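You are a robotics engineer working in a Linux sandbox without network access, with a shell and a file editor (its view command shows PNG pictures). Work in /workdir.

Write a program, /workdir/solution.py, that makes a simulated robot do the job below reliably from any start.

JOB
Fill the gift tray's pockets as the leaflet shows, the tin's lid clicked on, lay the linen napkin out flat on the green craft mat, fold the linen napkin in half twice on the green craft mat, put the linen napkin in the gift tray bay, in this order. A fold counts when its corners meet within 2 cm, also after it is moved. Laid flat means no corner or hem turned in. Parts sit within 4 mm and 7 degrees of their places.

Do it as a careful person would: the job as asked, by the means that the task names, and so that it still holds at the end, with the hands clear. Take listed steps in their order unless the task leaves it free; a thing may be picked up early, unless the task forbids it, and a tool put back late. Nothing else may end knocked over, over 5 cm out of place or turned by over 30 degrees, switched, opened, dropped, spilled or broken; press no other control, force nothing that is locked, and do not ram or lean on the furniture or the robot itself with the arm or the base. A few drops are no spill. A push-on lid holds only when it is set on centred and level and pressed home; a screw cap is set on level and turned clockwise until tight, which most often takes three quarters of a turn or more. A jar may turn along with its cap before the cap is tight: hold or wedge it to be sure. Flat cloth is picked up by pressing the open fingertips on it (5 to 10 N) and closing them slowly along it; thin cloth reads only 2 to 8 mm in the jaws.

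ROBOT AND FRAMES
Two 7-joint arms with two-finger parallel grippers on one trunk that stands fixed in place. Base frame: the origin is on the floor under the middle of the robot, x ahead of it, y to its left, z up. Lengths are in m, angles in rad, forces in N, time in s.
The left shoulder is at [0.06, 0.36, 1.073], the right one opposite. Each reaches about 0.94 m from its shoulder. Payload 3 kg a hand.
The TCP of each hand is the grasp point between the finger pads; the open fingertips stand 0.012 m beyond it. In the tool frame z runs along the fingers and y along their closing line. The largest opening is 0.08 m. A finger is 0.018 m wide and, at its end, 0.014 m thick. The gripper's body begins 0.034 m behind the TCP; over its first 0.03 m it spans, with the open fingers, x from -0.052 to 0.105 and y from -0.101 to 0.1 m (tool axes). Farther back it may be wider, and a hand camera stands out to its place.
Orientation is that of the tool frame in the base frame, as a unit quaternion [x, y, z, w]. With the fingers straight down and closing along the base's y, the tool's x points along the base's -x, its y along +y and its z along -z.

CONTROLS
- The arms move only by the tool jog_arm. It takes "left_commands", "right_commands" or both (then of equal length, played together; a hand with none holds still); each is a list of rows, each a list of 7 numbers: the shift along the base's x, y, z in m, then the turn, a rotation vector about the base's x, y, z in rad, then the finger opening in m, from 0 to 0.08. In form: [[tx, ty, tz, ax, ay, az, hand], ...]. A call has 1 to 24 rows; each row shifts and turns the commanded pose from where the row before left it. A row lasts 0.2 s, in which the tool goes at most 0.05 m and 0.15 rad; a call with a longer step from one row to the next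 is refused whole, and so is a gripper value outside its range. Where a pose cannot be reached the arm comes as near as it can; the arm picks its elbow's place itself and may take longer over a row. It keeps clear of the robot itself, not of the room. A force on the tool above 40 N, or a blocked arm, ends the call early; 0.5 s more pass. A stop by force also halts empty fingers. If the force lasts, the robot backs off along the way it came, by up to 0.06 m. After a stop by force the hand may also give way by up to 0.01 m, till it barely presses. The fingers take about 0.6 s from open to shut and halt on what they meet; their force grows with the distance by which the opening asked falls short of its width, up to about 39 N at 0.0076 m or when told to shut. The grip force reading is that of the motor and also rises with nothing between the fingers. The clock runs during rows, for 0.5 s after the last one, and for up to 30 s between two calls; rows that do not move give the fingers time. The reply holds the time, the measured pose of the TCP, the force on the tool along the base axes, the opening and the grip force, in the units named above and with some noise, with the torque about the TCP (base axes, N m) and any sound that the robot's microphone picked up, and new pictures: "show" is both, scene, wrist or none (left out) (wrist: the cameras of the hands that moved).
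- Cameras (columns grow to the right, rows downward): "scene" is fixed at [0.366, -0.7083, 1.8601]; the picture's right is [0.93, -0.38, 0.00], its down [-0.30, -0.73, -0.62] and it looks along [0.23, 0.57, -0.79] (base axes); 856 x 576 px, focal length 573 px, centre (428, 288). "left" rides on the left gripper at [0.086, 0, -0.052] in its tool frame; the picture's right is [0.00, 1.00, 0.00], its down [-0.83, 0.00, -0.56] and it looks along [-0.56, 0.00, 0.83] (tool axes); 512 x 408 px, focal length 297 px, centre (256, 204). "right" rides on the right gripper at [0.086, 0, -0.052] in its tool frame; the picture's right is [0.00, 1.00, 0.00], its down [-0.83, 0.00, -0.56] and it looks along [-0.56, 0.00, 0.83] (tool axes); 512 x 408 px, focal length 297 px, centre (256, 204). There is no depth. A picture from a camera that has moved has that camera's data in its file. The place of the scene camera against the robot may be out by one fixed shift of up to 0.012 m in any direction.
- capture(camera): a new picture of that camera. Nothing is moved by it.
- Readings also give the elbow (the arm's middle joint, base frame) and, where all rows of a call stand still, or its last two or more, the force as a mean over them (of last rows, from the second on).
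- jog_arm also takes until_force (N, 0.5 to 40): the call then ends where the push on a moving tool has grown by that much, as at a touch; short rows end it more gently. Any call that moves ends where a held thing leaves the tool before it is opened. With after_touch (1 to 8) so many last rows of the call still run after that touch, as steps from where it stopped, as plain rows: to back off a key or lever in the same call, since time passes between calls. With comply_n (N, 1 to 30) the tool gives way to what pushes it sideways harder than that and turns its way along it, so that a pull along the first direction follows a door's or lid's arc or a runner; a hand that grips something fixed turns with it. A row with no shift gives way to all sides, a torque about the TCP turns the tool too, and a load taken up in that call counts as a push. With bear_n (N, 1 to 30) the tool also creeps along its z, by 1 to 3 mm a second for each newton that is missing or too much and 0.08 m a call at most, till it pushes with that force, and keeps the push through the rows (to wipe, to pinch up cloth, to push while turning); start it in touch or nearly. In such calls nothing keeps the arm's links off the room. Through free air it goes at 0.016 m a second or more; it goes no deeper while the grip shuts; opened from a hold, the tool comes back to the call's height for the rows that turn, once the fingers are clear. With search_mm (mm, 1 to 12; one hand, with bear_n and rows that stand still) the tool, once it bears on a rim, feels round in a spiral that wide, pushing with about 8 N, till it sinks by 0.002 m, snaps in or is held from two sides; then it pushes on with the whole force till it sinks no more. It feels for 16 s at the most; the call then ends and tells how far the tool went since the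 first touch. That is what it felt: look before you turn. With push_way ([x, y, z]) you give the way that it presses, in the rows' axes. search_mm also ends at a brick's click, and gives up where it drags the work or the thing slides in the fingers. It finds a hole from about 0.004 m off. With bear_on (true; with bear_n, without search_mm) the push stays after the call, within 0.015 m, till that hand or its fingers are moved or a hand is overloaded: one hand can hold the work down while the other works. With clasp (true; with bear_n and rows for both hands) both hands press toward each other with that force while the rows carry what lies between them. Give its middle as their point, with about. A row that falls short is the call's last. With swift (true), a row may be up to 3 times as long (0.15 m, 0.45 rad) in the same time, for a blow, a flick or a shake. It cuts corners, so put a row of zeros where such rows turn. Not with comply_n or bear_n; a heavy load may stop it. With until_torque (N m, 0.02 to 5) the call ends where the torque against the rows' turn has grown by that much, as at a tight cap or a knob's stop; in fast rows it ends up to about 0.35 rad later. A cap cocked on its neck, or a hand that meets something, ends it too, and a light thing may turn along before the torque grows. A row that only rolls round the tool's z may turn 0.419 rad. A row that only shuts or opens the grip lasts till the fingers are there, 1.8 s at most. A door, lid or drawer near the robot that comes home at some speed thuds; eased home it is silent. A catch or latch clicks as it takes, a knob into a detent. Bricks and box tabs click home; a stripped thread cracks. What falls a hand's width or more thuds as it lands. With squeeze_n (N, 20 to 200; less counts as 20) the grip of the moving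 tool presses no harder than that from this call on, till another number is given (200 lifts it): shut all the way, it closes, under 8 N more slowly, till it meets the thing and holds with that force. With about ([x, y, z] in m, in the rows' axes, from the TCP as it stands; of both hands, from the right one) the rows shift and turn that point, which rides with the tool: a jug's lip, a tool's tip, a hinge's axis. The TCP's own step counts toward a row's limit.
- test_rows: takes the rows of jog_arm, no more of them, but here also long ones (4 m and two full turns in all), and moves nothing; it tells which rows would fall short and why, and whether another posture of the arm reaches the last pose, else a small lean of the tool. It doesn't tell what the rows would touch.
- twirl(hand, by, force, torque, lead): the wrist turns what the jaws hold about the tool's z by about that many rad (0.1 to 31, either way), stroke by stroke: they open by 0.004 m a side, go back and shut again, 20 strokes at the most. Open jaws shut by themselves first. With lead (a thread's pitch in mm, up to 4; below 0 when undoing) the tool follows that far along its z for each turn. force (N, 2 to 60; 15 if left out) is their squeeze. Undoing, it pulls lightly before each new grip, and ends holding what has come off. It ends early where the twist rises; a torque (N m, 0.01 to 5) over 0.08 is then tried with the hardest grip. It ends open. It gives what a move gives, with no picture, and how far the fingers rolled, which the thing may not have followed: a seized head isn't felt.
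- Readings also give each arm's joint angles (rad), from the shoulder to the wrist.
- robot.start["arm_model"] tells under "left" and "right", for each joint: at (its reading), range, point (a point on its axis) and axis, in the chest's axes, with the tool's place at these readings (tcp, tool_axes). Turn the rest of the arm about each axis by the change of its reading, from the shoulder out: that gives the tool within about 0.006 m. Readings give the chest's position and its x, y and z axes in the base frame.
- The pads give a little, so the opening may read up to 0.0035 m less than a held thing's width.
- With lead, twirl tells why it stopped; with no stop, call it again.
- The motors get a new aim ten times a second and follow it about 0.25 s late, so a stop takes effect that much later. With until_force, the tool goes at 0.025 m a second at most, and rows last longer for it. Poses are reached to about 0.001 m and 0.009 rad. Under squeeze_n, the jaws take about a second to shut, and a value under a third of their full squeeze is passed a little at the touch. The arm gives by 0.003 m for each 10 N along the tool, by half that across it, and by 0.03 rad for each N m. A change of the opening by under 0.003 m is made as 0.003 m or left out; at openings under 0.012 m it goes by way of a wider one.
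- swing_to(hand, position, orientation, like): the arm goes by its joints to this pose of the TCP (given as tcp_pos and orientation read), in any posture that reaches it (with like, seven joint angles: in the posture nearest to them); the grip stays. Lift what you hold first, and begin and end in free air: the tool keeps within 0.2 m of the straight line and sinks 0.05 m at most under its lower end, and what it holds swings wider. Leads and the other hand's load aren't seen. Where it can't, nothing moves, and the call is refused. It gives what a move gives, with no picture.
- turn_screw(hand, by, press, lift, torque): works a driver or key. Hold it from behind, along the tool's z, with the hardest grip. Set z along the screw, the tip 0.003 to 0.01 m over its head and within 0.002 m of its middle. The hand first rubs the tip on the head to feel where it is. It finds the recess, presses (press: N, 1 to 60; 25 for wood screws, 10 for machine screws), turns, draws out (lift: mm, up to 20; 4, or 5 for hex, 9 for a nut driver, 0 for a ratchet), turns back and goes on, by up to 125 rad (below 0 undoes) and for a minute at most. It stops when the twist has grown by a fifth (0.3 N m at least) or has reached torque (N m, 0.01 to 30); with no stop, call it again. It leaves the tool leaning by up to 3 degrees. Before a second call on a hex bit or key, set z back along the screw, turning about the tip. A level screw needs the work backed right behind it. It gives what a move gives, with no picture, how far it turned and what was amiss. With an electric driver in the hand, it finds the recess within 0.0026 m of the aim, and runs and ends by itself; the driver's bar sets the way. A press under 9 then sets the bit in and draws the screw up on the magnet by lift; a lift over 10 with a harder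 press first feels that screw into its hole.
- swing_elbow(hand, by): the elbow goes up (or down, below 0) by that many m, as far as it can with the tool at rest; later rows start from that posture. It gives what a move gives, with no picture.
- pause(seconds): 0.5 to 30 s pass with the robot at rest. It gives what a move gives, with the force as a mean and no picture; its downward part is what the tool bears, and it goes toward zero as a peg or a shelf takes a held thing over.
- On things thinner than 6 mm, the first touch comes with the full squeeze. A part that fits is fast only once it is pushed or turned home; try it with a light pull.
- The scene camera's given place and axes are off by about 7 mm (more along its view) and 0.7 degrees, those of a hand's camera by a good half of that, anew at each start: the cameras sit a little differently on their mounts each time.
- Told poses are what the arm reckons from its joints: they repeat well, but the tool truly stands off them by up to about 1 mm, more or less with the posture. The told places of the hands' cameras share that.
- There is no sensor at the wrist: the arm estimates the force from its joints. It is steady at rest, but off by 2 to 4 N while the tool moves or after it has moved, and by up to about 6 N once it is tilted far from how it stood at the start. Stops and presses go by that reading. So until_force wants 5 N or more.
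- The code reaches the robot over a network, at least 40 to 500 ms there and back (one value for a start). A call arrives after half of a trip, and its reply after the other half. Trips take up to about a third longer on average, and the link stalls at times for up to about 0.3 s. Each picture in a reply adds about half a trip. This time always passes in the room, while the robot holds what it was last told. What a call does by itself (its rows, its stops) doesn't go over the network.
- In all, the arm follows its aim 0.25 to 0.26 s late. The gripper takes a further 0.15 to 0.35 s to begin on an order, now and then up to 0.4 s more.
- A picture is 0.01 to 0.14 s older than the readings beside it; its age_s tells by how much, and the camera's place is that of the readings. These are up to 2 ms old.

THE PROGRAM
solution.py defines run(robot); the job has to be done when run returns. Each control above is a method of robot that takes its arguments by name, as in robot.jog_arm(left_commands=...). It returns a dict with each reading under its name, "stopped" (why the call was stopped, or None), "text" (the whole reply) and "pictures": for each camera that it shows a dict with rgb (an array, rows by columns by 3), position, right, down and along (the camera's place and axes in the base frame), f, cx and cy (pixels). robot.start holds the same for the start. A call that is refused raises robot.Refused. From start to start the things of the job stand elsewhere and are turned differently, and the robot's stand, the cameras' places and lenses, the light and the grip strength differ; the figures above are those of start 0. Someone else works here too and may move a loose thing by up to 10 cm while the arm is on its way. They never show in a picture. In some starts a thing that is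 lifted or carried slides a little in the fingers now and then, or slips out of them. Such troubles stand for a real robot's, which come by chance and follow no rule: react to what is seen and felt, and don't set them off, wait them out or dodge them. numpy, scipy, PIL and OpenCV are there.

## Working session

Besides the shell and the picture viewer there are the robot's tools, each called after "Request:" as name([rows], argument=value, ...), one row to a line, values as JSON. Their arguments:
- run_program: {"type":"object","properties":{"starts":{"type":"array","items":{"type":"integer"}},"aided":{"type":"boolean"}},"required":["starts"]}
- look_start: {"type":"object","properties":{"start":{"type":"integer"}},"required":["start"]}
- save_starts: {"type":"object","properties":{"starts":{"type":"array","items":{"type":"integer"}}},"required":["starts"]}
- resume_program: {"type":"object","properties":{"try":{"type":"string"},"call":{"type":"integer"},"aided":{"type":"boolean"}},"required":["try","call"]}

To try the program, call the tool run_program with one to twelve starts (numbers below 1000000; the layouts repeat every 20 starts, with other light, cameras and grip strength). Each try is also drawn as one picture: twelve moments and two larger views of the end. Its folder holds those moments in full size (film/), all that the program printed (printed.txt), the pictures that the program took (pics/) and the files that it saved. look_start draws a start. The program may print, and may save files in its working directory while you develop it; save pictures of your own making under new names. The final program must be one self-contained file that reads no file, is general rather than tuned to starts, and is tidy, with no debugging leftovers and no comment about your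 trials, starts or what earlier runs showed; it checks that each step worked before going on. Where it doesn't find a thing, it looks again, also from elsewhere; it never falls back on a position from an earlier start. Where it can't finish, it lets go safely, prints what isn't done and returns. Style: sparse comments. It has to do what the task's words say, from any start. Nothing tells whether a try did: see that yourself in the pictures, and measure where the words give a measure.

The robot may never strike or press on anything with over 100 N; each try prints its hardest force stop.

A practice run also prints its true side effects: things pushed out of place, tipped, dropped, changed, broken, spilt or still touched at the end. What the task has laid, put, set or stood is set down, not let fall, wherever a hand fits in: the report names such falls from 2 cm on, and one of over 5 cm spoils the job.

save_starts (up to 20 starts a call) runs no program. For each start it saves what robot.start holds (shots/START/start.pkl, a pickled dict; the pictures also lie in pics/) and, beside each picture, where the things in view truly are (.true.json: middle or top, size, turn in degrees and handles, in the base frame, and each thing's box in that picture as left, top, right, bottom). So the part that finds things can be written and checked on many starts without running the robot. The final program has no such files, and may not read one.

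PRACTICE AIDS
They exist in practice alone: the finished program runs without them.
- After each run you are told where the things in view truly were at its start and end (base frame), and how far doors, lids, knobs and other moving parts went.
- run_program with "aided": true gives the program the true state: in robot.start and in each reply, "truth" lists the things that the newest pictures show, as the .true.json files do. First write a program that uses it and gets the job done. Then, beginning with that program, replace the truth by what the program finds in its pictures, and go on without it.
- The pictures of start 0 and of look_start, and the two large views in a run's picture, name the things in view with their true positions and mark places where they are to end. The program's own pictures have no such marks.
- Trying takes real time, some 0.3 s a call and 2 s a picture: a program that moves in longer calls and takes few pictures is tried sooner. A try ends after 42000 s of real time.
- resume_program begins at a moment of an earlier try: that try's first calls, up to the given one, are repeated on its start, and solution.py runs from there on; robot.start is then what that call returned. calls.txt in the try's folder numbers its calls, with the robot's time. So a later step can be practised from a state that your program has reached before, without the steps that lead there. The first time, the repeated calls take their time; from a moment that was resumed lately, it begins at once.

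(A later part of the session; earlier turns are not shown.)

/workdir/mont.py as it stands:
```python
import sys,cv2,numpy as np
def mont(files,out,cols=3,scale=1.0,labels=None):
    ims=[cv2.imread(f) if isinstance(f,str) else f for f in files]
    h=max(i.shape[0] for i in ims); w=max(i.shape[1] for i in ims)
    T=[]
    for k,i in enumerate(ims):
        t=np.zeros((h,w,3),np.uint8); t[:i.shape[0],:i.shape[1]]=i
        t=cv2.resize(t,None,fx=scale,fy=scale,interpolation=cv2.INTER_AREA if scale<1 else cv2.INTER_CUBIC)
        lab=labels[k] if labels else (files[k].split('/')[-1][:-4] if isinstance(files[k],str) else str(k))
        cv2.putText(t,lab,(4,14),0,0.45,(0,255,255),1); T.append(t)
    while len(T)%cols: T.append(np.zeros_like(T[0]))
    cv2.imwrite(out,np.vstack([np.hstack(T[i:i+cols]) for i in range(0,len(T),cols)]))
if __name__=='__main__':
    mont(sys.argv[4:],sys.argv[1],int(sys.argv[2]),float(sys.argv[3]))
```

```bash
cd /workdir; cat src/see_air.py src/dbg.py src/xlib3.py src/x22.py; cat tools.py
```

```text
# ---------------------------------------------------------------- seeing the napkin hang

PINK = np.array([1.0, -1.5, 0.5])


class Screen:
    """A view redrawn on an upright plane that faces the camera; columns run to the right, rows downward."""
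    STEP = 0.001

    def __init__(self, view, top, depth):
        self.view, self.top = view, np.asarray(top, float)
        self.way = bearing(self.top - view.pos)
        self.axes = np.array([at(-across(heading(self.way)), 0), -UP])
        self.half = int(0.15 / self.STEP)
        cells = np.stack(np.meshgrid(np.arange(2 * self.half + 1), np.arange(depth / self.STEP)), -1)
        pixels = view.project(self.world(cells))
        self.light, self.clear = view.sample(view.light, pixels), view.sample(view.clear, pixels) > 0.99
        red = cv2.GaussianBlur(np.float32(self.light @ PINK), (0, 0), 1.2) - np.quantile(view.light[:200] @ PINK, 0.35)
        sure = biggest(ndimage.binary_opening(self.clear & (red > 0.33), iterations=2))
        faint = ndimage.binary_opening(red > 0.08) & ~grown(sure, 4)
        self.cloth = biggest(self.clear & grown(sure, 60) & ((red > 0.16) | faint | ((red > 0.08) & (red > 0.45 * ndimage.maximum_filter(red, 5)))), sure)

    def world(self, cells):
        return self.top + (np.asarray(cells, float) - [self.half, 0]) * self.STEP @ self.axes

    def cell(self, point):
        ray, normal = point - self.view.pos, at(heading(self.way), 0)
        point = self.view.pos + ray * ((self.top - self.view.pos) @ normal) / (ray @ normal)
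        return self.axes @ (point - self.top) / self.STEP + [self.half, 0]

    def lowest(self):
        """The lowest point of the cloth and the cloth's width 2.5 cm above it, or None."""
        rows, columns = np.nonzero(self.cloth)
        if len(rows) < 400:
            return None
        tip = np.array([columns[rows >= rows.max() - 1].mean(), rows.max()])
        return self.world(tip), self.STEP * np.sum((rows == rows.max() - 25) & (np.abs(columns - tip[0]) < 50))

    def hems(self):
        """The lower edges of the hanging layers, as cells from left to right: they are lit above and shaded or empty below."""
        body = ndimage.binary_fill_holes(ndimage.binary_closing(np.pad(self.cloth, 4, "edge"), iterations=3)[4:-4, 4:-4])
        inside = ndimage.distance_transform_edt(body)
        down, right = np.where(inside > 2.5, np.gradient(cv2.GaussianBlur(self.light[..., 0], (0, 0), 1.1)),
                               np.gradient(cv2.GaussianBlur(np.float32(body), (0, 0), 1.3) / 2))
        edge = (-down > 0.022) & (-down > 0.75 * np.abs(right)) & (down == ndimage.minimum_filter1d(down, 5, 0)) & ~grown(~self.clear, 3)
        labels, count = ndimage.label(grown(edge, 2))
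        hems = []
        for label in range(1, count + 1):
            rows, columns = np.nonzero(edge & (labels == label))
            if np.ptp(columns) >= 9 and -down[rows, columns].min() > 0.045:
                hems.append(np.array([[c, rows[columns == c].min()] for c in np.unique(columns)], float))
        return hems, inside * self.STEP

    def flaps(self):
        """Corners at which a lower edge begins, the likeliest first: place, direction of the edge, depth in the outline."""
        hems, inside = self.hems()
        found = []
        for hem in hems:
            top = int(np.argmin(ndimage.gaussian_filter1d(hem[:, 1], 2, mode="nearest")))
            runs = [hem, hem[::-1]]
            if min(hem[0, 1], hem[-1, 1]) > hem[top, 1] + 4 and 9 < top < len(hem) - 10:
                runs = [hem[top:], hem[top::-1]]
            for run in runs:
                near = run[norm(run - run[0], axis=1) < 26]
                way = unit([1, np.polyfit(*near[len(near) // 6:].T, 1)[0]]) * np.sign(run[-1, 0] - run[0, 0]) if len(near) > 6 else -UP[1:]
                if way[1] > -0.2:
                    tip = run[0] - way
                    found.append((self.world(tip), way @ self.axes, inside[int(run[0, 1]), int(run[0, 0])]))
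        return sorted(found, key=lambda f: -f[0][2] - min(f[2], 0.008))


def crossing(screens, points):
    """The point nearest to the rays through points on the screens, and the worst miss."""
    rays = [(s.view.pos, np.eye(3) - np.outer(*[unit(p - s.view.pos)] * 2)) for s, p in zip(screens, points)]
    point = np.linalg.solve(sum(m for _, m in rays), sum(m @ eye for eye, m in rays))
    return point, max(norm(m @ (point - eye)) for eye, m in rays)


def hanging_tip(screens):
    """The lowest tip of the cloth and the bearing along which it lies, or None."""
    found = [(s, *low) for s in screens if (low := s.lowest())]
    if len(found) < 2:
        return None
    tip, _ = crossing([f[0] for f in found], [f[1] for f in found])
    tip[2] = min(s.view.pos[2] + (p - s.view.pos)[2] * norm((tip - s.view.pos)[:2]) / norm((p - s.view.pos)[:2]) for s, p, _ in found)
    ways, widths = np.array([(bearing(tip - s.view.pos), width) for s, _, width in found]).T
    log("widths", widths * 1000)  #DBG
    planes = np.radians(np.arange(0, 180, 5))
    shown = np.hypot(np.abs(np.sin(ways - planes[:, None])), 0.2)
    size = np.clip(shown @ widths / np.sum(shown ** 2, 1), 0.042, 0.062)
    return tip, planes[np.argmin(norm(shown * size[:, None] - widths, axis=1))]


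def outer_corner(screens):
    """The corner of the outermost flap, the way its lower hem runs and the side on which that lies, or None."""
    best, found = -np.inf, None
    for picks in itertools.product(*[s.flaps()[:3] + [None] for s in screens]):
        used = [(s, *pick) for s, pick in zip(screens, picks) if pick]
        sides = {np.sign(hem @ s.axes[0]) for s, _, hem, _ in used}
        if len(used) < 2 or len(sides) > 1 or max(u[3] for u in used) < 0.004:
            continue
        tip, miss = crossing([u[0] for u in used], [u[1] for u in used])
        score = tip[2] + 0.012 * len(used) - 3 * miss
        if miss < 0.001 * len(used) and norm((tip - screens[0].top)[:2]) < 0.13 and score > best:
            normals = np.array([unit(np.cross(p - s.view.pos, hem)) for s, p, hem, _ in used])
            hems = np.array([at(heading(a) * np.cos(d), -np.sin(d)) for a in np.radians(np.arange(0, 360, 4)) for d in np.radians(np.arange(-8, 41, 2))])
            hems = hems[np.all([hems @ s.axes[0] * (hem @ s.axes[0]) > 0 for s, _, hem, _ in used], 0)]
            best, found = score, (tip, hems[np.argmin(norm(hems @ normals.T, axis=1))], sides.pop())
            log("corner", len(used), round(miss * 1000, 1), tip, np.degrees(bearing(found[1])).round(), found[2], [u[3] for u in used])  #DBG
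    return found


# ---------------------------------------------------------------- development only
import time, json, traceback
np.set_printoptions(precision=4, suppress=True, linewidth=200)
_T0 = time.time()
_LOG = open('log.txt', 'w')
_PICS = open('pics.jsonl', 'w')
TRUTH = {}
TAG = ['']
def log(*a):
    print(*a, file=_LOG); _LOG.flush()
def tag(s):
    TAG[0] = s; log('##', s)
def _truth(reply):
    for t in reply.get('truth', []) or []:
        TRUTH[t['name']] = t
def dbg_init(rig):
    _truth(rig.robot.start); rig.ncall = 0
    if 'left_tcp_pos' not in rig.state:
        rig.call('pause', seconds=0.5)
    for h in HANDS:
        rig.grip[h] = 0.0 if rig.state[h + '_finger_force'] > 3 else min(OPEN, rig.width(h))
def dbg_call(rig, control, arguments, reply):
    rig.ncall += 1
    _truth(reply)
    for c, p in (reply.get('pictures') or {}).items():
        n = [t for t in reply.get('truth', []) or [] if t['name'] == 'linen napkin']
        print(json.dumps(dict(call=rig.ncall, cam=c, tag=TAG[0], truth=reply.get('truth'), mount=list(rig.mount.get(c, np.zeros(6))),
              state={k: v for k, v in rig.state.items() if k.startswith(c + '_')})), file=_PICS); _PICS.flush()
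        log(f"{rig.ncall} pic {c}", *([n[0]["own_corners"], n[0]["lies_open"], n[0]["top_z"]] if n and TAG[0] not in NAMES and TAG[0] != "prep" else []))
    if 't' in reply:
        hs = [h for h in HANDS if h + '_commands' in arguments or arguments.get('hand') == h] or HANDS
        opts = {k: v for k, v in arguments.items() if not k.endswith('_commands')}
        extra = [l for l in reply['text'].splitlines() if not l.startswith(('t:', 'left_', 'right_', 'chest', 'left joints allow', 'right joints allow'))]
        log(f"{rig.ncall} t{reply['t']:.1f} w{time.time() - _T0:.0f} {control[:3]}", opts or '',
            *[f"{h[0].upper()} {reply[h + '_tcp_pos']} F{reply[h + '_contact_force']} g{reply[h + '_grip_width']} {reply[h + '_finger_force']}N q{[round(x, 2) for x in reply[h + '_joint angles']]}" for h in hs], *extra)
def own(rig=None):
    return np.array(TRUTH['linen napkin']['own_corners'])
KEYS={0: [0.5045, 0.2239, 1.0019, 0.4455, -0.7401, 1.0078], 1: [0.4825, 0.0552, 1.001, 0.4407, -0.2865, 1.0281], 2: [0.5672, 0.1374, 1.0884, 0.4096, -0.3438, 1.0205], 3: [0.5424, 0.433, 1.0233, 0.4055, -0.0625, 1.0859], 4: [0.6522, 0.1412, 1.0043, 0.4503, -0.3028, 1.0163], 5: [0.5143, 0.1981, 1.0829, 0.4838, -0.2006, 1.0265], 6: [0.608, 0.1616, 1.0622, 0.5004, -0.2942, 0.9942], 7: [0.4968, 0.1637, 1.0355, 0.5921, -0.22, 1.0062], 8: [0.6512, 0.2378, 1.0629, 0.5819, -0.2793, 0.9965], 9: [0.6437, 0.1803, 1.0487, 0.4988, -0.2137, 0.9944], 10: [0.4718, 0.2329, 0.9857, 0.5518, -0.1617, 1.0091], 11: [0.4782, 0.2186, 1.0223, 0.5694, -0.2033, 0.9887], 12: [0.5613, 0.2581, 1.0586, 0.5896, -0.2763, 1.0504], 13: [0.5546, 0.3562, 0.9852, 0.6297, -0.1465, 0.9944], 14: [0.568, 0.2035, 1.0897, 0.6045, -0.2814, 0.995], 15: [0.6053, 0.1941, 1.0828, 0.4809, -0.2229, 1.0728], 16: [0.6344, 0.2862, 1.0479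, 0.4961, -0.2771, 1.0092], 17: [0.5786, 0.2273, 1.0855, 0.5713, -0.245, 1.069], 18: [0.602, 0.3055, 1.054, 0.5494, -0.2562, 1.0914], 19: [0.4819, 0.0565, 1.0174, 0.5727, -0.3296, 1.0744]}
def which(robot):
    v = np.array(robot.start['left_tcp_pos'] + robot.start['right_tcp_pos'])
    return min(KEYS, key=lambda k: np.abs(v - KEYS[k]).sum())
NAMES=dict(tin='candle tin',cup='votive cup',lid='tin lid',candle='votive candle',matchbox='matchbox',vial='sealed scent vial')
def dbg_part(what, part, pose):
    t = TRUTH.get(NAMES[part.name])
    if t is None or pose is None: return log(what, part.name, pose, t and t['centre'])
    c = placed(pose, [[0, 0, part.height / 2]])[0]
    log(what, part.name, 'err', ((c - t['centre']) * 1000).round(1), 'true', t['centre'], t['foot_top_z'], 'tilt', t['tilt'], '' if part.round else round(float(np.degrees(wrap(pose[5] - np.radians(t['yaw']), np.pi))), 1))
import os
V = dict(depth=0.013, open=0.075, open2=0.03, roll=30, slant=30, swaps=2, rounds=2, b1=0.06, b2=0.07, f2='one', inner=0.035)
RUN = int(os.path.basename(os.getcwd())[:3]) if os.path.basename(os.getcwd())[:3].isdigit() else 0
ORDER = [3, 13, 0, 10, 8, 5, 1, 9, 14, 4, 11, 6]
def aided(f):
    return lambda *a: f(*a) if 'linen napkin' in TRUTH else None
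@aided
def status():
    print('=%.2f' % TRUTH['linen napkin']['lies_open'], end=' ')
@aided
def dbg_gaps(n=6):
    c = own(); d = sorted((1000 * norm(c[i] - c[j]), i, j) for i in range(4) for j in range(i))[:n]
    log('GAPS', TAG[0], (c - c.mean(0)).ravel() * 1000, TRUTH['linen napkin']['top_z'])
    print(TAG[0], [int(x[0]) for x in d[-2:]], 'h%d' % (1000 * (TRUTH['linen napkin']['top_z'] - MAT)), end=' ')
@aided
def dbg_tip(rig, holder, found):
    c = own(); log('TIP', holder, 'hang', np.sort(rig.pos(holder)[2] - c[:, 2]) * 1000, found and ((found[0] - c[np.argmin(c[:, 2])]) * 1000).round(), found and np.degrees(found[1]))
@aided
def dbg_take(rig, hand, way):
    d = 1000 * norm(own() - rig.pos(hand), axis=1).min(); log('TAKE', hand, np.degrees(way).round(), rig.width(hand), d)
    print('%s%d/%d' % (hand[0] if TAG[0] != 'B' else 'B', 1e4 * rig.width(hand), d), end=' ')
@aided
def dbg_corner(rig, yaw, found):
    c = own(); c = c[np.argsort(-c[:, 2])]; p = rig.pos('left')
    log('CORNER yaw', np.degrees(yaw).round(), 'B', ((c[1] - p) * 1000).round(), 'D', ((c[2] - p) * 1000).round(), found and ('err', ((found[0] - c[1]) * 1000).round().tolist(), round(np.degrees(bearing(found[1]))), int(found[2])))
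    print('.' if found else '?', end='')
def setup(robot, M):
    rig = Rig(robot); M = np.array(M)
    nap = Napkin(rig, Frame(M + [-0.12, -0.48], 0, (0.113, 0.152))); nap.mat = Frame(M, 0, (0.265, 0.29))
    nap.place = Frame([max(M[0] - 0.253, 0.335), M[1] - 0.278], 0, (0, 0)); nap.spot = np.array([0.48, np.clip(M[1] - 0.2, 0.12, 0.17)])
    return rig, nap
def guarded(f):
    def run(robot):
        try: f(robot)
        except Trouble as e: log('TROUBLE', e); print('END', TAG[0], str(e)[:80])
        except Exception: log(traceback.format_exc()); print(traceback.format_exc()[-400:])
    return run
def begin(robot, fill=False):
    rig = Rig(robot); packer = Packer(rig); tag('prep'); packer.prepare()
    if fill: packer.fill(); print('filled', end=' ')
    nap = Napkin(rig, packer.tray); tag('mat'); nap.park(); nap.find_mat()
    return rig, nap
def folds(nap, shape):
    shape = nap.first_fold(shape); dbg_gaps(2); log('QUAD', shape.quadrangle())
    shape, out = nap.second_fold(shape); dbg_gaps(); log('QUAD', shape.quadrangle())
    shape = nap.stow(shape, out); dbg_gaps(); log('QUAD', shape.quadrangle(), 'bay', nap.tray.world(BAY))
    return shape
VAR = {k: dict(f2=['one', 'two', 'one'][i % 3], inner=[0.025, 0.035, 0.05][(i // 3) % 3], b2=[0.05, 0.075][i % 2], roll=30) for i, k in enumerate(ORDER)}
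@guarded
def run(robot):
    V.update(VAR[which(robot)]); log(V); rig, nap = begin(robot)
    tag('o'); shape = nap.flatten(nap.survey(nap.tray.world([0.21, 0.065])), True); print('@%d' % rig.ncall, end=' ')
    folds(nap, shape)
import json,glob,os,sys,pickle,cv2,numpy as np
from mont import mont
np.set_printoptions(precision=4,suppress=True,linewidth=200)
def loadpic(png):
    p=json.load(open(png[:-4]+'.json')); p['rgb']=cv2.imread(png)[:,:,::-1].copy(); p['file']=png; return p
def pics(run):
    files=sorted([f for f in glob.glob(run+'/pics/*.png') if not os.path.basename(f).startswith('000_')],key=lambda f:int(os.path.basename(f).split('_')[0]))
    meta=[json.loads(l) for l in open(run+'/pics.jsonl')] if os.path.exists(run+'/pics.jsonl') else []
    files=files[len(files)-len(meta):] if meta else files
    return [dict(m,file=f) for f,m in zip(files,meta)]
def load(mods):
    g={}
    src=''.join(open(f'/workdir/src/{m}.py').read() for m in mods)
    g.update(log=lambda *a:None,tag=lambda s:None,dump=lambda *a,**k:None)
    exec(compile(src,'src','exec'),g); return g
def sheet(runs,tags,out,cols=None,scale=0.5,cams=('left','right')):
    F=[];L=[]
    for r in runs:
        for p in pics(r):
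            if p['cam'] in cams and (tags is None or any(p['tag']==t or (t.endswith('*') and p['tag'].startswith(t[:-1])) for t in tags)):
                F.append(p['file']);L.append(f"{r.split('start')[-1]} {p['tag']} #{p['call']}{p['cam'][0]}")
    mont(F,out,cols or 6,scale,L)
if __name__=='__main__':
    runs=sorted(sum([glob.glob('runs/'+x) for x in sys.argv[1].split(',')],[]),key=lambda r:(r.split('_')[0],int(''.join(c for c in r.split('start')[-1].split('_')[0] if c.isdigit()) or 0)))
    sheet(runs,None if sys.argv[2]=='all' else sys.argv[2].split(','),'v/a.png',int(sys.argv[3]),float(sys.argv[4]))
```

```bash
cd /workdir; for s in 3 13 0 10 8 5 1 9 14 4 11 6; do echo "== $s"; grep -E '^(TAKE|CORNER|untwist|flat\?|TROUBLE|TIP)' runs/035_start$s/log.txt | cut -c1-150 | sed -E 's/ +/ /g; s/\.0,/,/g; s/\. / /g' | grep -v TIP | awk '{ if ($1=="TAKE") printf "%s %s %s %s %.0f | ", $1,$2,$3,$4,$5; else print }'; done | head -150
```

```text
== 3
TAKE right 133.0 0.0019 15 | TAKE left -125.0 0.0019 14 | CORNER yaw -60.0 B [ -17 81 -295.] D [ 38 -15 -318.] ('err', [55, -96, -23.0], -164, -1)
CORNER yaw -105.0 B [ 45 69 -295.] D [ 17 -38 -318.] ('err', [-28, -108, -23.0], -168, -1)
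CORNER yaw -10.0 B [ -74 39 -294.] D [ 36 25 -317.] ('err', [99, -43, -31.0], -116, -1)
CORNER yaw -150.0 B [ 79 24 -295.] D [ -10 -44 -317.] None
TAKE right 85.0 0.0022 14 | TAKE left -85.0 0.0019 13 | CORNER yaw -60.0 B [ 53 -5 -298.] D [ 37 6 -322.] None
CORNER yaw -105.0 B [ 31 -42 -298.] D [ 29 -22 -322.] ('err', [2, 2, -1.0], 148, -1)
TAKE right 130.0 0.0022 13 | untwist 85.94366926962348
TAKE right 133.0 0.0019 16 | TAKE left -60.0 0.0019 9 | CORNER yaw -60.0 B [ -22 49 -303.] D [ -43 -28 -322.] ('err', [-19, -79, -19.0], -16, 1)
CORNER yaw -105.0 B [ 12 49 -303.] D [ -53 9 -322.] ('err', [-16, -77, -31.0], -44, 1)
CORNER yaw -10.0 B [ -51 10 -304.] D [ -7 -53 -321.] ('err', [44, -62, -18.0], 60, 1)
CORNER yaw -150.0 B [ 42 27 -303.] D [ -31 45 -321.] ('err', [24, -61, -17.0], -140, -1)
TAKE right 85.0 0.0019 16 | TAKE left -85.0 0.0019 14 | CORNER yaw -60.0 B [ 54 -1 -296.] D [ 9 -20 -317.] None
CORNER yaw -105.0 B [ 29 -42 -296.] D [ -16 -16 -318.] ('err', [-6, 3, 1.0], 92, 1)
CORNER yaw -134.0 B [ 1 -52 -297.] D [ -25 -6 -317.] ('err', [3, -2, 0.0], 64, 1)
TAKE right 95.0 0.0019 11 | untwist -165.01527976437254
flat? [0.3261 0.3304 0.3312 0.3276] 0.004616585775400743 0.9630889930834506 [-0.0081 0.0103 0.3222 0.0015 0.3129 0.3325 -0.0148 0.3363]
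TROUBLE the napkin could not be laid flat
== 13
TAKE right 133.0 0.0016 16 | TAKE left -95.0 0.0016 11 | CORNER yaw -60.0 B [ -31 -18 -317.] D [ -48 37 -320.] ('err', [3, -4, 0.0], -16, 1)
CORNER yaw -105.0 B [ -34 11 -317.] D [ -6 61 -320.] ('err', [18, -23, -21.0], -24, 1)
CORNER yaw -10.0 B [ 6 -33 -316.] D [ -51 -20 -321.] ('err', [-2, 1, -1.0], 48, 1)
CORNER yaw -150.0 B [ -19 27 -316.] D [ 33 51 -320.] ('err', [33, -80, -27.0], 12, 1)
TAKE right 85.0 0.0016 11 | TAKE left -58.0 0.0016 13 | CORNER yaw -60.0 B [ 41 17 -302.] D [ -4 -28 -314.] ('err', [-39, -50, -13.0], 60, 1)
CORNER yaw -105.0 B [ 42 -15 -302.] D [ -22 -15 -314.] ('err', [7, 21, -2.0], -116, -1)
CORNER yaw -10.0 B [ 14 45 -301.] D [ 18 -19 -313.] None
CORNER yaw -150.0 B [ 18 -42 -302.] D [ -27 5 -314.] ('err', [4, 12, -1.0], 32, 1)
TROUBLE no second corner came free
flat? [0.1087 0.2221 0.1096 0.2361] 0.028245125546535976 0.21098907982101497 [0.1034 0.1616 0.3148 0.0932 0.3613 0.1925 0.1366 0.2651]
TAKE right 133.0 0.002 15 | TAKE left -58.0 0.002 15 | CORNER yaw -60.0 B [ 17 -32 -280.] D [ 1 -55 -287.] ('err', [4, -1, 0.0], 96, 1)
CORNER yaw -90.0 B [ -4 -36 -280.] D [ -30 -47 -287.] ('err', [1, 1, -0.0], 52, 1)
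TAKE right 86.0 0.0016 9 | untwist -155.56334284342756
TROUBLE a move ended early: stopped in row 13 (right hand): the held thing left the tool; the commanded pose is now the measured one
flat? [0.1512 0.1298 0.1519 0.1292] 0.021825584982487763 0.16735240718201266 [0.1581 0.1113 0.2878 0.1153 0.3012 0.2666 0.1721 0.2619]
TROUBLE the napkin could not be laid flat
== 0
TAKE right 133.0 0.0018 14 | TAKE left -115.0 0.0018 13 | CORNER yaw -60.0 B [ -78 21 -291.] D [ -9 -27 -324.] None
CORNER yaw -105.0 B [ -45 64 -291.] D [ -22 -18 -323.] None
CORNER yaw -10.0 B [ -53 -53 -292.] D [ 26 -16 -324.] ('err', [79, 40, -33.0], -176, -1)
CORNER yaw -150.0 B [ 9 76 -292.] D [ -30 -3 -324.] None
TAKE right 100.0 0.0018 15 | TAKE left -58.0 0.0016 14 | CORNER yaw -60.0 B [ -14 83 -294.] D [ 22 -30 -318.] ('err', [38, -113, -24.0], 172, -1)
CORNER yaw -105.0 B [ 48 70 -295.] D [ -4 -37 -318.] ('err', [-13, -96, -30.0], -148, -1)
CORNER yaw -10.0 B [ -76 40 -295.] D [ 38 1 -319.] ('err', [114, -36, -24.0], -140, -1)
CORNER yaw -150.0 B [ 83 21 -295.] D [ -28 -27 -318.] None
TROUBLE no second corner came free
flat? [0.1208 0.134 0.1103 0.1847] 0.014624234040145942 0.1570068559630847 [0.1205 0.1735 0.2352 0.1042 0.3053 0.1893 0.1508 0.2905]
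TAKE right 100.0 0.0018 16 | TAKE left -65.0 0.0018 15 | CORNER yaw -60.0 B [ 47 -12 -296.] D [ 54 -6 -317.] ('err', [0, 2, -2.0], -156, -1)
CORNER yaw -107.0 B [ 23 -43 -296.] D [ 31 -46 -317.] ('err', [2, -1, -1.0], 156, -1)
TAKE right 119.0 0.0021 11 | untwist 85.94366926962348
flat? [0.3435 0.0499 0.3446 0.5078] 0.032650817284888646 0.4689972959435653 [ 0.027 0.0007 -0.0197 0.0182 0.3248 0.0206 -0.08 0.3271]
TROUBLE the napkin could not be laid flat
== 10
TAKE right 133.0 0.0 16 | TAKE right 133.0 0.0 14 | TAKE right 133.0 0.0 13 | TAKE right 133.0 0.0 14 | TROUBLE the right hand holds no cloth
flat? [0.1351 0.2398 0.1023 0.1543] 0.03814029933212209 0.17362052575869105 [0.0834 0.1677 0.3176 0.1162 0.3098 0.2182 0.1662 0.2744]
TAKE right 85.0 0.0011 51 | TAKE left -58.0 0.0019 20 | CORNER yaw -60.0 B [ 45 -24 -286.] D [ -23 -28 -323.] ('err', [-70, -4, -37.0], 4, 1)
CORNER yaw -105.0 B [ 13 -51 -286.] D [ -37 -4 -323.] ('err', [-9, 0, 0.0], 36, 1)
TAKE right 94.0 0.0015 10 | untwist -161.74193689731118
flat? [0.3102 0.3369 0.3415 0.3145] 0.005866013453189745 0.942146774887587 [-0.0117 0.0295 0.325 0.0216 0.3 0.3622 -0.0137 0.3396]
TROUBLE the napkin could not be laid flat
== 8
TAKE right 133.0 0.002 13 | TAKE left -110.0 0.002 14 | CORNER yaw -60.0 B [ -46 -24 -291.] D [ -11 -22 -325.] None
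CORNER yaw -105.0 B [ -50 16 -292.] D [ -24 -9 -326.] None
CORNER yaw -10.0 B [ -11 -51 -292.] D [ 14 -21 -326.] ('err', [-0, 1, -1.0], 140, -1)
CORNER yaw 33.0 B [ 27 -44 -293.] D [ 25 -4 -326.] ('err', [-0, 0, -0.0], 168, -1)
TAKE right 123.0 0.0016 12 | untwist 85.94366926962348
flat? [0.3264 0.3307 0.3293 0.3264] 0.004870089422947884 0.9599299284688578 [ 0 0.0038 0.3307 0.0046 0.3087 0.3332 -0.0177 0.3297]
== 5
TAKE right 133.0 0.0016 15 | TAKE left -58.0 0.0019 16 | CORNER yaw -60.0 B [ 41 9 -278.] D [ 8 -27 -295.] ('err', [-32, -33, -18.0], 72, 1)
TAKE right 107.0 0.0024 20 | untwist -178.05622063331626
TAKE right 133.0 0.0022 14 | TAKE left -58.0 0.0019 20 | CORNER yaw -60.0 B [ -9 -31 -273.] D [ -19 -31 -290.] ('err', [-1, -0, -0.0], 52, 1)
TAKE right 85.0 0.0016 11 | untwist -178.05622063331626
flat? [0.2901 0.3442 0.3421 0.2962] 0.03160780601411956 0.8959455766978653 [-0.0057 0.0207 0.3385 0.0179 0.2845 0.3557 -0.0083 0.3107]
TROUBLE the napkin could not be laid flat
== 1
TAKE right 85.0 0.0016 17 | TAKE left -58.0 0.0016 5 | CORNER yaw -60.0 B [ -35 -40 -310.] D [ 11 -25 -329.] ('err', [-2, 31, -6.0], -156, -1)
CORNER yaw -105.0 B [ -53 -3 -310.] D [ -10 -26 -328.] None
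CORNER yaw -10.0 B [ -5 -53 -310.] D [ 23 -15 -328.] ('err', [30, 37, -19.0], -152, -1)
CORNER yaw -150.0 B [ -35 44 -311.] D [ -29 -5 -329.] None
TAKE right 133.0 0.0016 13 | TAKE left -125.0 0.0016 13 | CORNER yaw -60.0 B [ -75 -59 -290.] D [ 18 54 -313.] None
CORNER yaw -105.0 B [ -96 10 -290.] D [ 50 24 -313.] ('err', [146, 12, -23.0], -116, -1)
CORNER yaw -10.0 B [ 1 -94 -292.] D [ -27 47 -314.] ('err', [2, 75, -30.0], 148, -1)
CORNER yaw -150.0 B [ -62 74 -290.] D [ 49 -19 -313.] ('err', [113, -92, -23.0], -164, -1)
TROUBLE no second corner came free
flat? [0.1477 0.1245 0.1421 0.1678] 0.015274309881318816 0.18167105705599076 [0.1087 0.1566 0.2268 0.1175 0.2831 0.248 0.1247 0.3035]
TROUBLE no tip of the napkin hangs free
flat? [0.1279 0.1463 0.1494 0.115 ] 0.023968528175018967 0.15599840636984613 [0.2201 0.0975 0.3424 0.1777 0.2308 0.2771 0.1447 0.2008]
TROUBLE the napkin could not be laid flat
== 9
TAKE right 133.0 0.0017 16 | TAKE left -75.0 0.0018 15 | CORNER yaw -60.0 B [ 34 48 -288.] D [ 2 -27 -318.] ('err', [-32, -70, -31.0], 44, 1)
CORNER yaw -105.0 B [ 58 9 -288.] D [ -20 -22 -318.] ('err', [-77, -33, -30.0], 12, 1)
CORNER yaw -10.0 B [ -11 58 -289.] D [ 22 -23 -319.] ('err', [-38, -76, -51.0], 104, 1)
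CORNER yaw -150.0 B [ 44 -37 -288.] D [ -31 5 -318.] ('err', [1, 2, -1.0], 60, 1)
CORNER yaw -202.0 B [ -0 -60 -288.] D [ -16 29 -318.] ('err', [5, -4, -1.0], 4, 1)
TAKE right 95.0 0.0 23 | CORNER yaw -202.0 B [ 15 -66 -288.] D [ -21 27 -317.] ('err', [-17, 16, -42.0], 16, 1)
TAKE right 100.0 0.0017 12 | TAKE left -60.0 0.0016 6 | CORNER yaw -60.0 B [ 13 -29 -309.] D [ -33 -28 -329.] ('err', [2, 5, -0.0], 40, 1)
CORNER yaw -105.0 B [ -12 -30 -309.] D [ -43 2 -328.] ('err', [2, -2, -0.0], -4, 1)
CORNER yaw -10.0 B [ -65 40 -310.] D [ 4 -64 -326.] None
CORNER yaw -150.0 B [ 61 -17 -311.] D [ -49 68 -323.] None
TROUBLE no second corner came free
flat? [0.1246 0.1907 0.0974 0.1428] 0.01393286287194916 0.16196586987775877 [0.1305 0.1716 0.3088 0.104 0.3276 0.1996 0.2045 0.2718]
TAKE right 133.0 0.0018 20 | TAKE left -58.0 0.0017 14 | CORNER yaw -60.0 B [ 5 -35 -299.] D [ -70 25 -308.] ('err', [-1, 2, -0.0], 40, 1)
TAKE right 97.0 0.0018 13 | untwist -188.49571202838348
flat? [0.2828 0.323 0.343 0.2989] 0.021711704299013666 0.8538447752571325 [ 0.0041 0.0515 0.3228 -0.0016 0.3102 0.3412 0.0114 0.3342]
TROUBLE the napkin could not be laid flat
== 14
TAKE right 85.0 0.0018 17 | TAKE left -58.0 0.0018 30 | CORNER yaw -60.0 B [ -29 52 -280.] D [ -63 -13 -324.] None
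CORNER yaw -105.0 B [ 17 57 -280.] D [ -54 35 -324.] None
CORNER yaw -10.0 B [ -56 14 -281.] D [ -29 -57 -324.] ('err', [25, -69, -43.0], 80, 1)
CORNER yaw -150.0 B [ 54 24 -281.] D [ -14 61 -324.] ('err', [-11, -43, -19.0], -124, -1)
CORNER yaw -187.0 B [ 58 -16 -282.] D [ 26 57 -324.] ('err', [-1, 2, -1.0], -148, -1)
CORNER yaw -223.0 B [ 34 -49 -282.] D [ 53 30 -324.] ('err', [2, -1, -1.0], -176, -1)
TAKE right 127.0 0.0015 10 | untwist -178.12188988777893
flat? [0.3323 0.3301 0.3259 0.332 ] 0.005221222606497004 0.9688415139647625 [-0.0062 0.0192 0.3236 0.0339 0.2979 0.3588 -0.0339 0.3504]
TAKE right 133.0 0.0018 18 | TAKE left -95.0 0.0018 17 | CORNER yaw -60.0 B [ 27 -43 -289.] D [ 21 -22 -318.] ('err', [0, -1, 0.0], 148, -1)
TAKE right 121.0 0.0018 12 | untwist 85.94366926962348
flat? [0.3277 0.331 0.3312 0.3326] 0.00480407766213656 0.9736893532888719 [-0.0025 -0.0067 0.3281 0.0084 0.2964 0.3381 -0.0356 0.3192]
TROUBLE the napkin could not be laid flat
== 4
TAKE right 133.0 0.0016 17 | TAKE left -110.0 0.0016 9 | CORNER yaw -60.0 B [ 36 34 -293.] D [ 21 15 -326.] None
CORNER yaw -105.0 B [ 46 -7 -293.] D [ 23 -6 -327.] None
CORNER yaw -10.0 B [ 6 46 -293.] D [ 5 23 -327.] None
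CORNER yaw -150.0 B [ 20 -38 -293.] D [ 9 -18 -326.] ('err', [2, -1, 1.0], 36, 1)
CORNER yaw -176.0 B [ -5 -39 -292.] D [ -2 -17 -327.] ('err', [-1, 1, 0.0], -4, 1)
TAKE right 85.0 0.0 26 | CORNER yaw -176.0 B [ -5 -38 -292.] D [ 2 -19 -327.] ('err', [-0, 2, -1.0], 8, 1)
TAKE right 85.0 0.0 26 | CORNER yaw -176.0 B [ -5 -38 -293.] D [ 3 -19 -327.] ('err', [-1, 2, -0.0], 0, 1)
TAKE right 85.0 0.0 23 | TAKE right 130.0 0.0016 13 | TAKE left -65.0 0.0016 8 | CORNER yaw -60.0 B [ -5 -21 -318.] D [ -40 -18 -331.] ('err', [-33, 15, -15.0], -4, 1)
CORNER yaw -105.0 B [ -17 -12 -318.] D [ -40 9 -332.] ('err', [47, 6, -10.0], 32, 1)
TROUBLE a move ended early: stopped in row 12 (left hand): the held thing left the tool; the commanded pose is now the measured one
flat? [0.1196 0.227 0.1093 0.1923] 0.04453393467995071 0.17915818450599097 [0.0355 0.0426 0.2559 0.0973 0.1988 0.1905 0.009 0.1593]
TROUBLE no tip of the napkin hangs free
flat? [0.1289 0.1939 0.1577 0.1109] 0.016665457776627608 0.17494711936651283 [0.1788 0.0872 0.339 0.1965 0.1992 0.2695 0.1139 0.1986]
TROUBLE the napkin could not be laid flat
== 11
TAKE right 130.0 0.0019 14 | TAKE left -125.0 0.0019 15 | CORNER yaw -60.0 B [ 58 -10 -290.] D [ 28 -4 -317.] ('err', [0, -1, 0.0], 180, -1)
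CORNER yaw -108.0 B [ 33 -48 -291.] D [ 17 -23 -318.] ('err', [0, 1, 0.0], 140, -1)
TAKE right 125.0 0.0019 15 | untwist 85.94366926962348
flat? [0.329 0.3258 0.3275 0.3302] 0.008826609611314514 0.958630880613456 [-0.0067 -0.0103 0.3191 -0.01 0.3048 0.3172 -0.0254 0.3181]
TAKE right 85.0 0.0019 12 | TAKE left -58.0 0.0019 20 | CORNER yaw -60.0 B [ 52 40 -285.] D [ 44 3 -296.] None
CORNER yaw -105.0 B [ 62 -11 -286.] D [ 27 -29 -298.] None
CORNER yaw -10.0 B [ -5 68 -285.] D [ 32 37 -296.] None
CORNER yaw -150.0 B [ 39 -53 -285.] D [ -1 -44 -298.] ('err', [1, 1, -1.0], 116, -1)
TAKE right 128.0 0.0019 14 | untwist 85.94366926962348
flat? [0.3059 0.3352 0.3379 0.3024] 0.02408546153593986 0.9095966060467787 [-0.015 0.0089 0.3203 0.0114 0.2751 0.3463 -0.0256 0.3146]
TROUBLE the napkin could not be laid flat
== 6
TAKE right 125.0 0.0018 15 | TAKE left -125.0 0.0018 12 | CORNER yaw -60.0 B [ -6 -38 -288.] D [ -28 -19 -326.] ('err', [-1, 3, 0.0], 48, 1)
TAKE right 85.0 0.0018 10 | untwist -188.46461581049746
flat? [0.3288 0.3346 0.3314 0.3258] 0.004756674363052783 0.9729068984989107 [-0.0072 0.017 0.3274 0.0139 0.3142 0.345 -0.0116 0.3457]
```

```bash
cd /workdir; for s in 3 13 0 10 8 5 1 9 14 4 11 6; do grep -E '^[0-9]+ t[0-9]' runs/035_start$s/log.txt | tail -1 | cut -c1-30; done; nproc; ls runs | sed 's/_start.*//' | sort | uniq -c | tail -12 | tr '\n' ' '; ls -la --time-style=full-iso runs/035_start6 | head -20; awk '/^##/{tag=$2" "$3} /^[0-9]+ t[0-9]/{ if (tag!=last) {print tag, $1,$2,$3; last=tag} }' runs/035_start6/log.txt | tr '\n' '|'
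```

```text
281 t439.9 w3982 jog  L [0.589
226 t394.9 w3772 jog  L [0.499
227 t376.8 w3616 jog  L [0.511
154 t248.2 w2672 jog  L [0.502
157 t292.5 w2755 jog  L [0.569
141 t263.4 w2609 jog  L [0.502
187 t394.1 w3701 jog  L [0.517
237 t451.2 w4178 jog  L [0.519
178 t291.7 w2945 jog  L [0.502
201 t317.5 w3241 jog  L [0.554
171 t333.6 w3208 jog  L [0.550
129 t234.7 w2161 jog  L [0.432
2
      1 024       1 025       1 026       1 027       1 028       1 029       1 030       1 031       6 032       4 033      12 034      12 035 total 1788
drwxr-xr-x   4 agent agent    4096 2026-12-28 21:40:33.712417334 +0000 .
drwxr-xr-x 133 agent agent    4096 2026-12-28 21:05:00.156315337 +0000 ..
-rw-r--r--   1 agent agent    2428 1970-01-01 00:00:00.000000000 +0000 calls.txt
drwxr-xr-x   2 agent agent    4096 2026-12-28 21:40:33.692417333 +0000 film
-rw-r--r--   1 agent agent 1573339 1970-01-01 00:00:00.000000000 +0000 film.png
-rw-r--r--   1 agent agent   18559 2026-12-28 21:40:02.260415831 +0000 log.txt
drwxr-xr-x   2 agent agent    4096 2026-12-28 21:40:02.213938175 +0000 pics
-rw-r--r--   1 agent agent  109700 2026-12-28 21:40:02.220415829 +0000 pics.jsonl
-rw-r--r--   1 agent agent      86 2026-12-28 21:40:02.256415831 +0000 printed.txt
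-rw-r--r--   1 agent agent   86025 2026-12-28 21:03:59.094484741 +0000 solution.py
prep  1 t2.2 w8|mat  26 t42.6 w169|o  29 t47.5 w187|grab  31 t50.3 w196|tip right 37 t70.8 w485|tip left 51 t91.6 w738|B  64 t112.5 w895|lay  77 t138.2 w1214|o  86 t161.7 w1443|F1  88 t165.2 w1457|o1  102 t190.4 w1670|F2  104 t192.2 w1679|o2  115 t209.6 w1894|T  117 t212.0 w1899|o3  129 t234.7 w2161|
```

```bash
cd /workdir; python3 tools.py '035_start6,035_start8' F1,o1,o1b,F2,o2,T,o3 6 0.55
```

```text
(no output)
```

View /workdir/v/a.png

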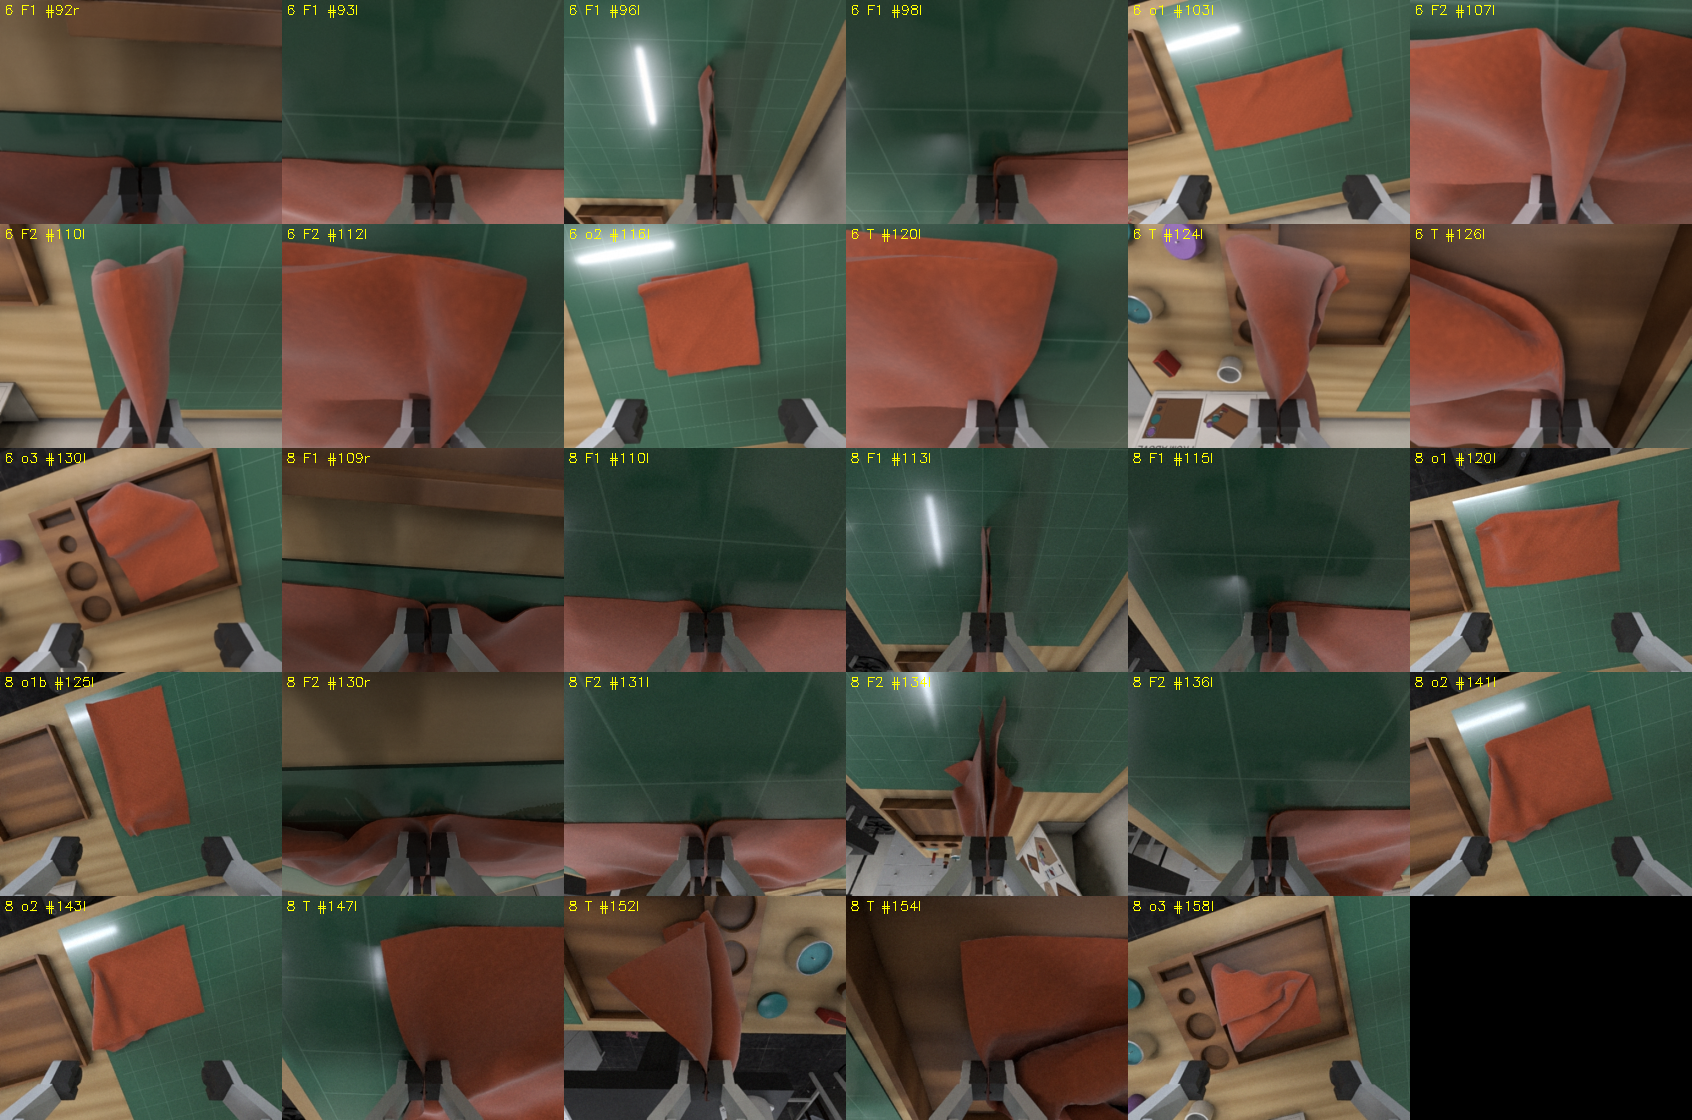

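```bash
cd /workdir; grep -n "T1\|T2\|T3\|T4\|'T" src/x*.py src/cloth_v*.py | cut -c1-140; for r in runs/02[4-9]* runs/03[01]*; do echo $r $(head -c 200 $r/printed.txt | tr '\n' ' ') $(grep -c . $r/log.txt) $(grep '^##' $r/log.txt | tr '\n' ' ' | sed 's/## //g' | cut -c1-80); done; grep -h GAPS runs/035_start6/log.txt runs/035_start8/log.txt; grep -h "QUAD" -A3 runs/035_start6/log.txt | tr '\n' ' '
```

```text
src/x10.py:43:    rig = nap.rig; tag('T'); bay = nap.tray.world([0, 0.04]); sign = 1 if V['t'] == 'open' else -1
src/x10.py:53:    tag('o3'); nap.survey(bay, 0.3); print('T', V['t'], end=' '); gaps()
src/x10.py:63:    except Trouble as e: log('TROUBLE', e); print(TAG[0], str(e)[:60])
src/x17.py:3:    VAR[k] = dict(lap=[0.012, 0.018][i % 2], back=[0.02, 0.032][(i // 2) % 2], b1=[0.06, 0.078][(i // 3) % 2], f2=['two', 'one'
src/x17.py:56:    rig = nap.rig; tag('T'); bay = nap.tray.world([0, 0.04]); X = heading(nap.mat.yaw); q = shape.quadrangle()
src/x17.py:58:    r, l, way = (q[0], q[3], -X) if V['t'] == 'T2' else (q[1], q[2], X)
src/x7.py:56:    except Trouble as e: log('TROUBLE', e); print(TAG[0], str(e)[:60])
src/x8.py:30:        tag('T'); q = shape.quadrangle(); log('quad', q.round(3).tolist())
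src/x8.py:42:        nap.park(); tag('o3'); shape = nap.survey(bay, 0.3); print('T', end=' '); gaps()
src/x8.py:43:    except Trouble as e: log('TROUBLE', e); print(TAG[0], str(e)[:60])
src/xlib2.py:24:        except Trouble as e: log('TROUBLE', e); print(TAG[0], str(e)[:80])
src/xlib3.py:17:    c = own(); log('TIP', holder, 'hang', np.sort(rig.pos(holder)[2] - c[:, 2]) * 1000, found and ((found[0] - c[np.argmin(c
src/xlib3.py:20:    d = 1000 * norm(own() - rig.pos(hand), axis=1).min(); log('TAKE', hand, np.degrees(way).round(), rig.width(hand), d)
src/xlib3.py:35:        except Trouble as e: log('TROUBLE', e); print('END', TAG[0], str(e)[:80])
runs/024_start11 stroke 334 299 z1; 333 299 z-1; 331 299 z-1; 333 301 z-1; 34 k k k k
runs/025_start11 stroke 312 z1; 317 z1; 319 z1; 320 z1; 34 k k k k
runs/026_start11 diag 312 z1; 295 z1; 290 z1; 286 z1; 37 k k k k
runs/027_start11 along 312 z1; 316 z1; 299 z1; 299 z1; 37 k k k k
runs/028_start11 whip 312 z1; 121 z7; 61 z1; 67 z1; 43 k k k k
runs/029_start8 0.274 0 0 [(None, 0.8, 0.3, 0.187), (None, 0.3, 0.1, 0.192), (None, 0.7, 0.2, 0.214)] [-1.45 -0.56 2.17 2.85 1.68 0.46 -0.9 ] 0.274 90 0 [(None, 0.2, 0.4, 0.187), (None, 0.7, 0.2, 0.192), (None, 1 34
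runs/030_start7 prep the tray was not found 11 prep
runs/031_start7 ! a move ended early: stopped in row 3 (right hand): the held thing left the tool; the commanded pose is now the measured one tin a move ended early: stopped in row 3 (right hand): the held thing left 47 prep tin
GAPS o1 [   2.25 -172.5    -1.25   -1.75 -164.5    -1.25   -3.75  174.5    -1.25    3.25  162.5     3.75] 0.758
GAPS o2 [ 11.25   4.75   0.    -9.75 -15.25   0.    -5.75 -11.25   0.     4.25  21.75   0.  ] 0.769
GAPS o3 [ 55.25 -27.5    0.25 -51.75 -11.5   -0.75 -20.75  58.5    0.25  17.25 -19.5    0.25] 0.798
GAPS o1 [   8.  -184.5   -1.   -63.  -113.5   -1.    24.   147.5   -1.    31.   150.5    3. ] 0.764
GAPS o1b [ 177.75   14.25   -1.25  119.75  -64.75   -0.25 -147.25   22.25   -1.25 -150.25   28.25    2.75] 0.761
GAPS o2 [ 13.75  85.75   0.    13.75 -94.25   0.   -36.25 -64.25   0.     8.75  72.75   0.  ] 0.793
GAPS o3 [ 16.75 -30.    -1.    -0.25  24.    -2.     0.75  12.    -2.   -17.25  -6.     5.  ] 0.792
QUAD [[0.4408 0.0921]  [0.6083 0.084 ]  [0.6003 0.4273]  [0.4367 0.419 ]] -- QUAD [[0.4462 0.192 ]  [0.6147 0.1819]  [0.6138 0.3706]  [0.4466 0.3654]] -- QUAD [[ 0.337  -0.1786]  [ 0.517  -0.1256]  [ 0.4886  0.0374]  [ 0.2916 -0.0094]] bay [ 0.4155 -0.0933] 
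```

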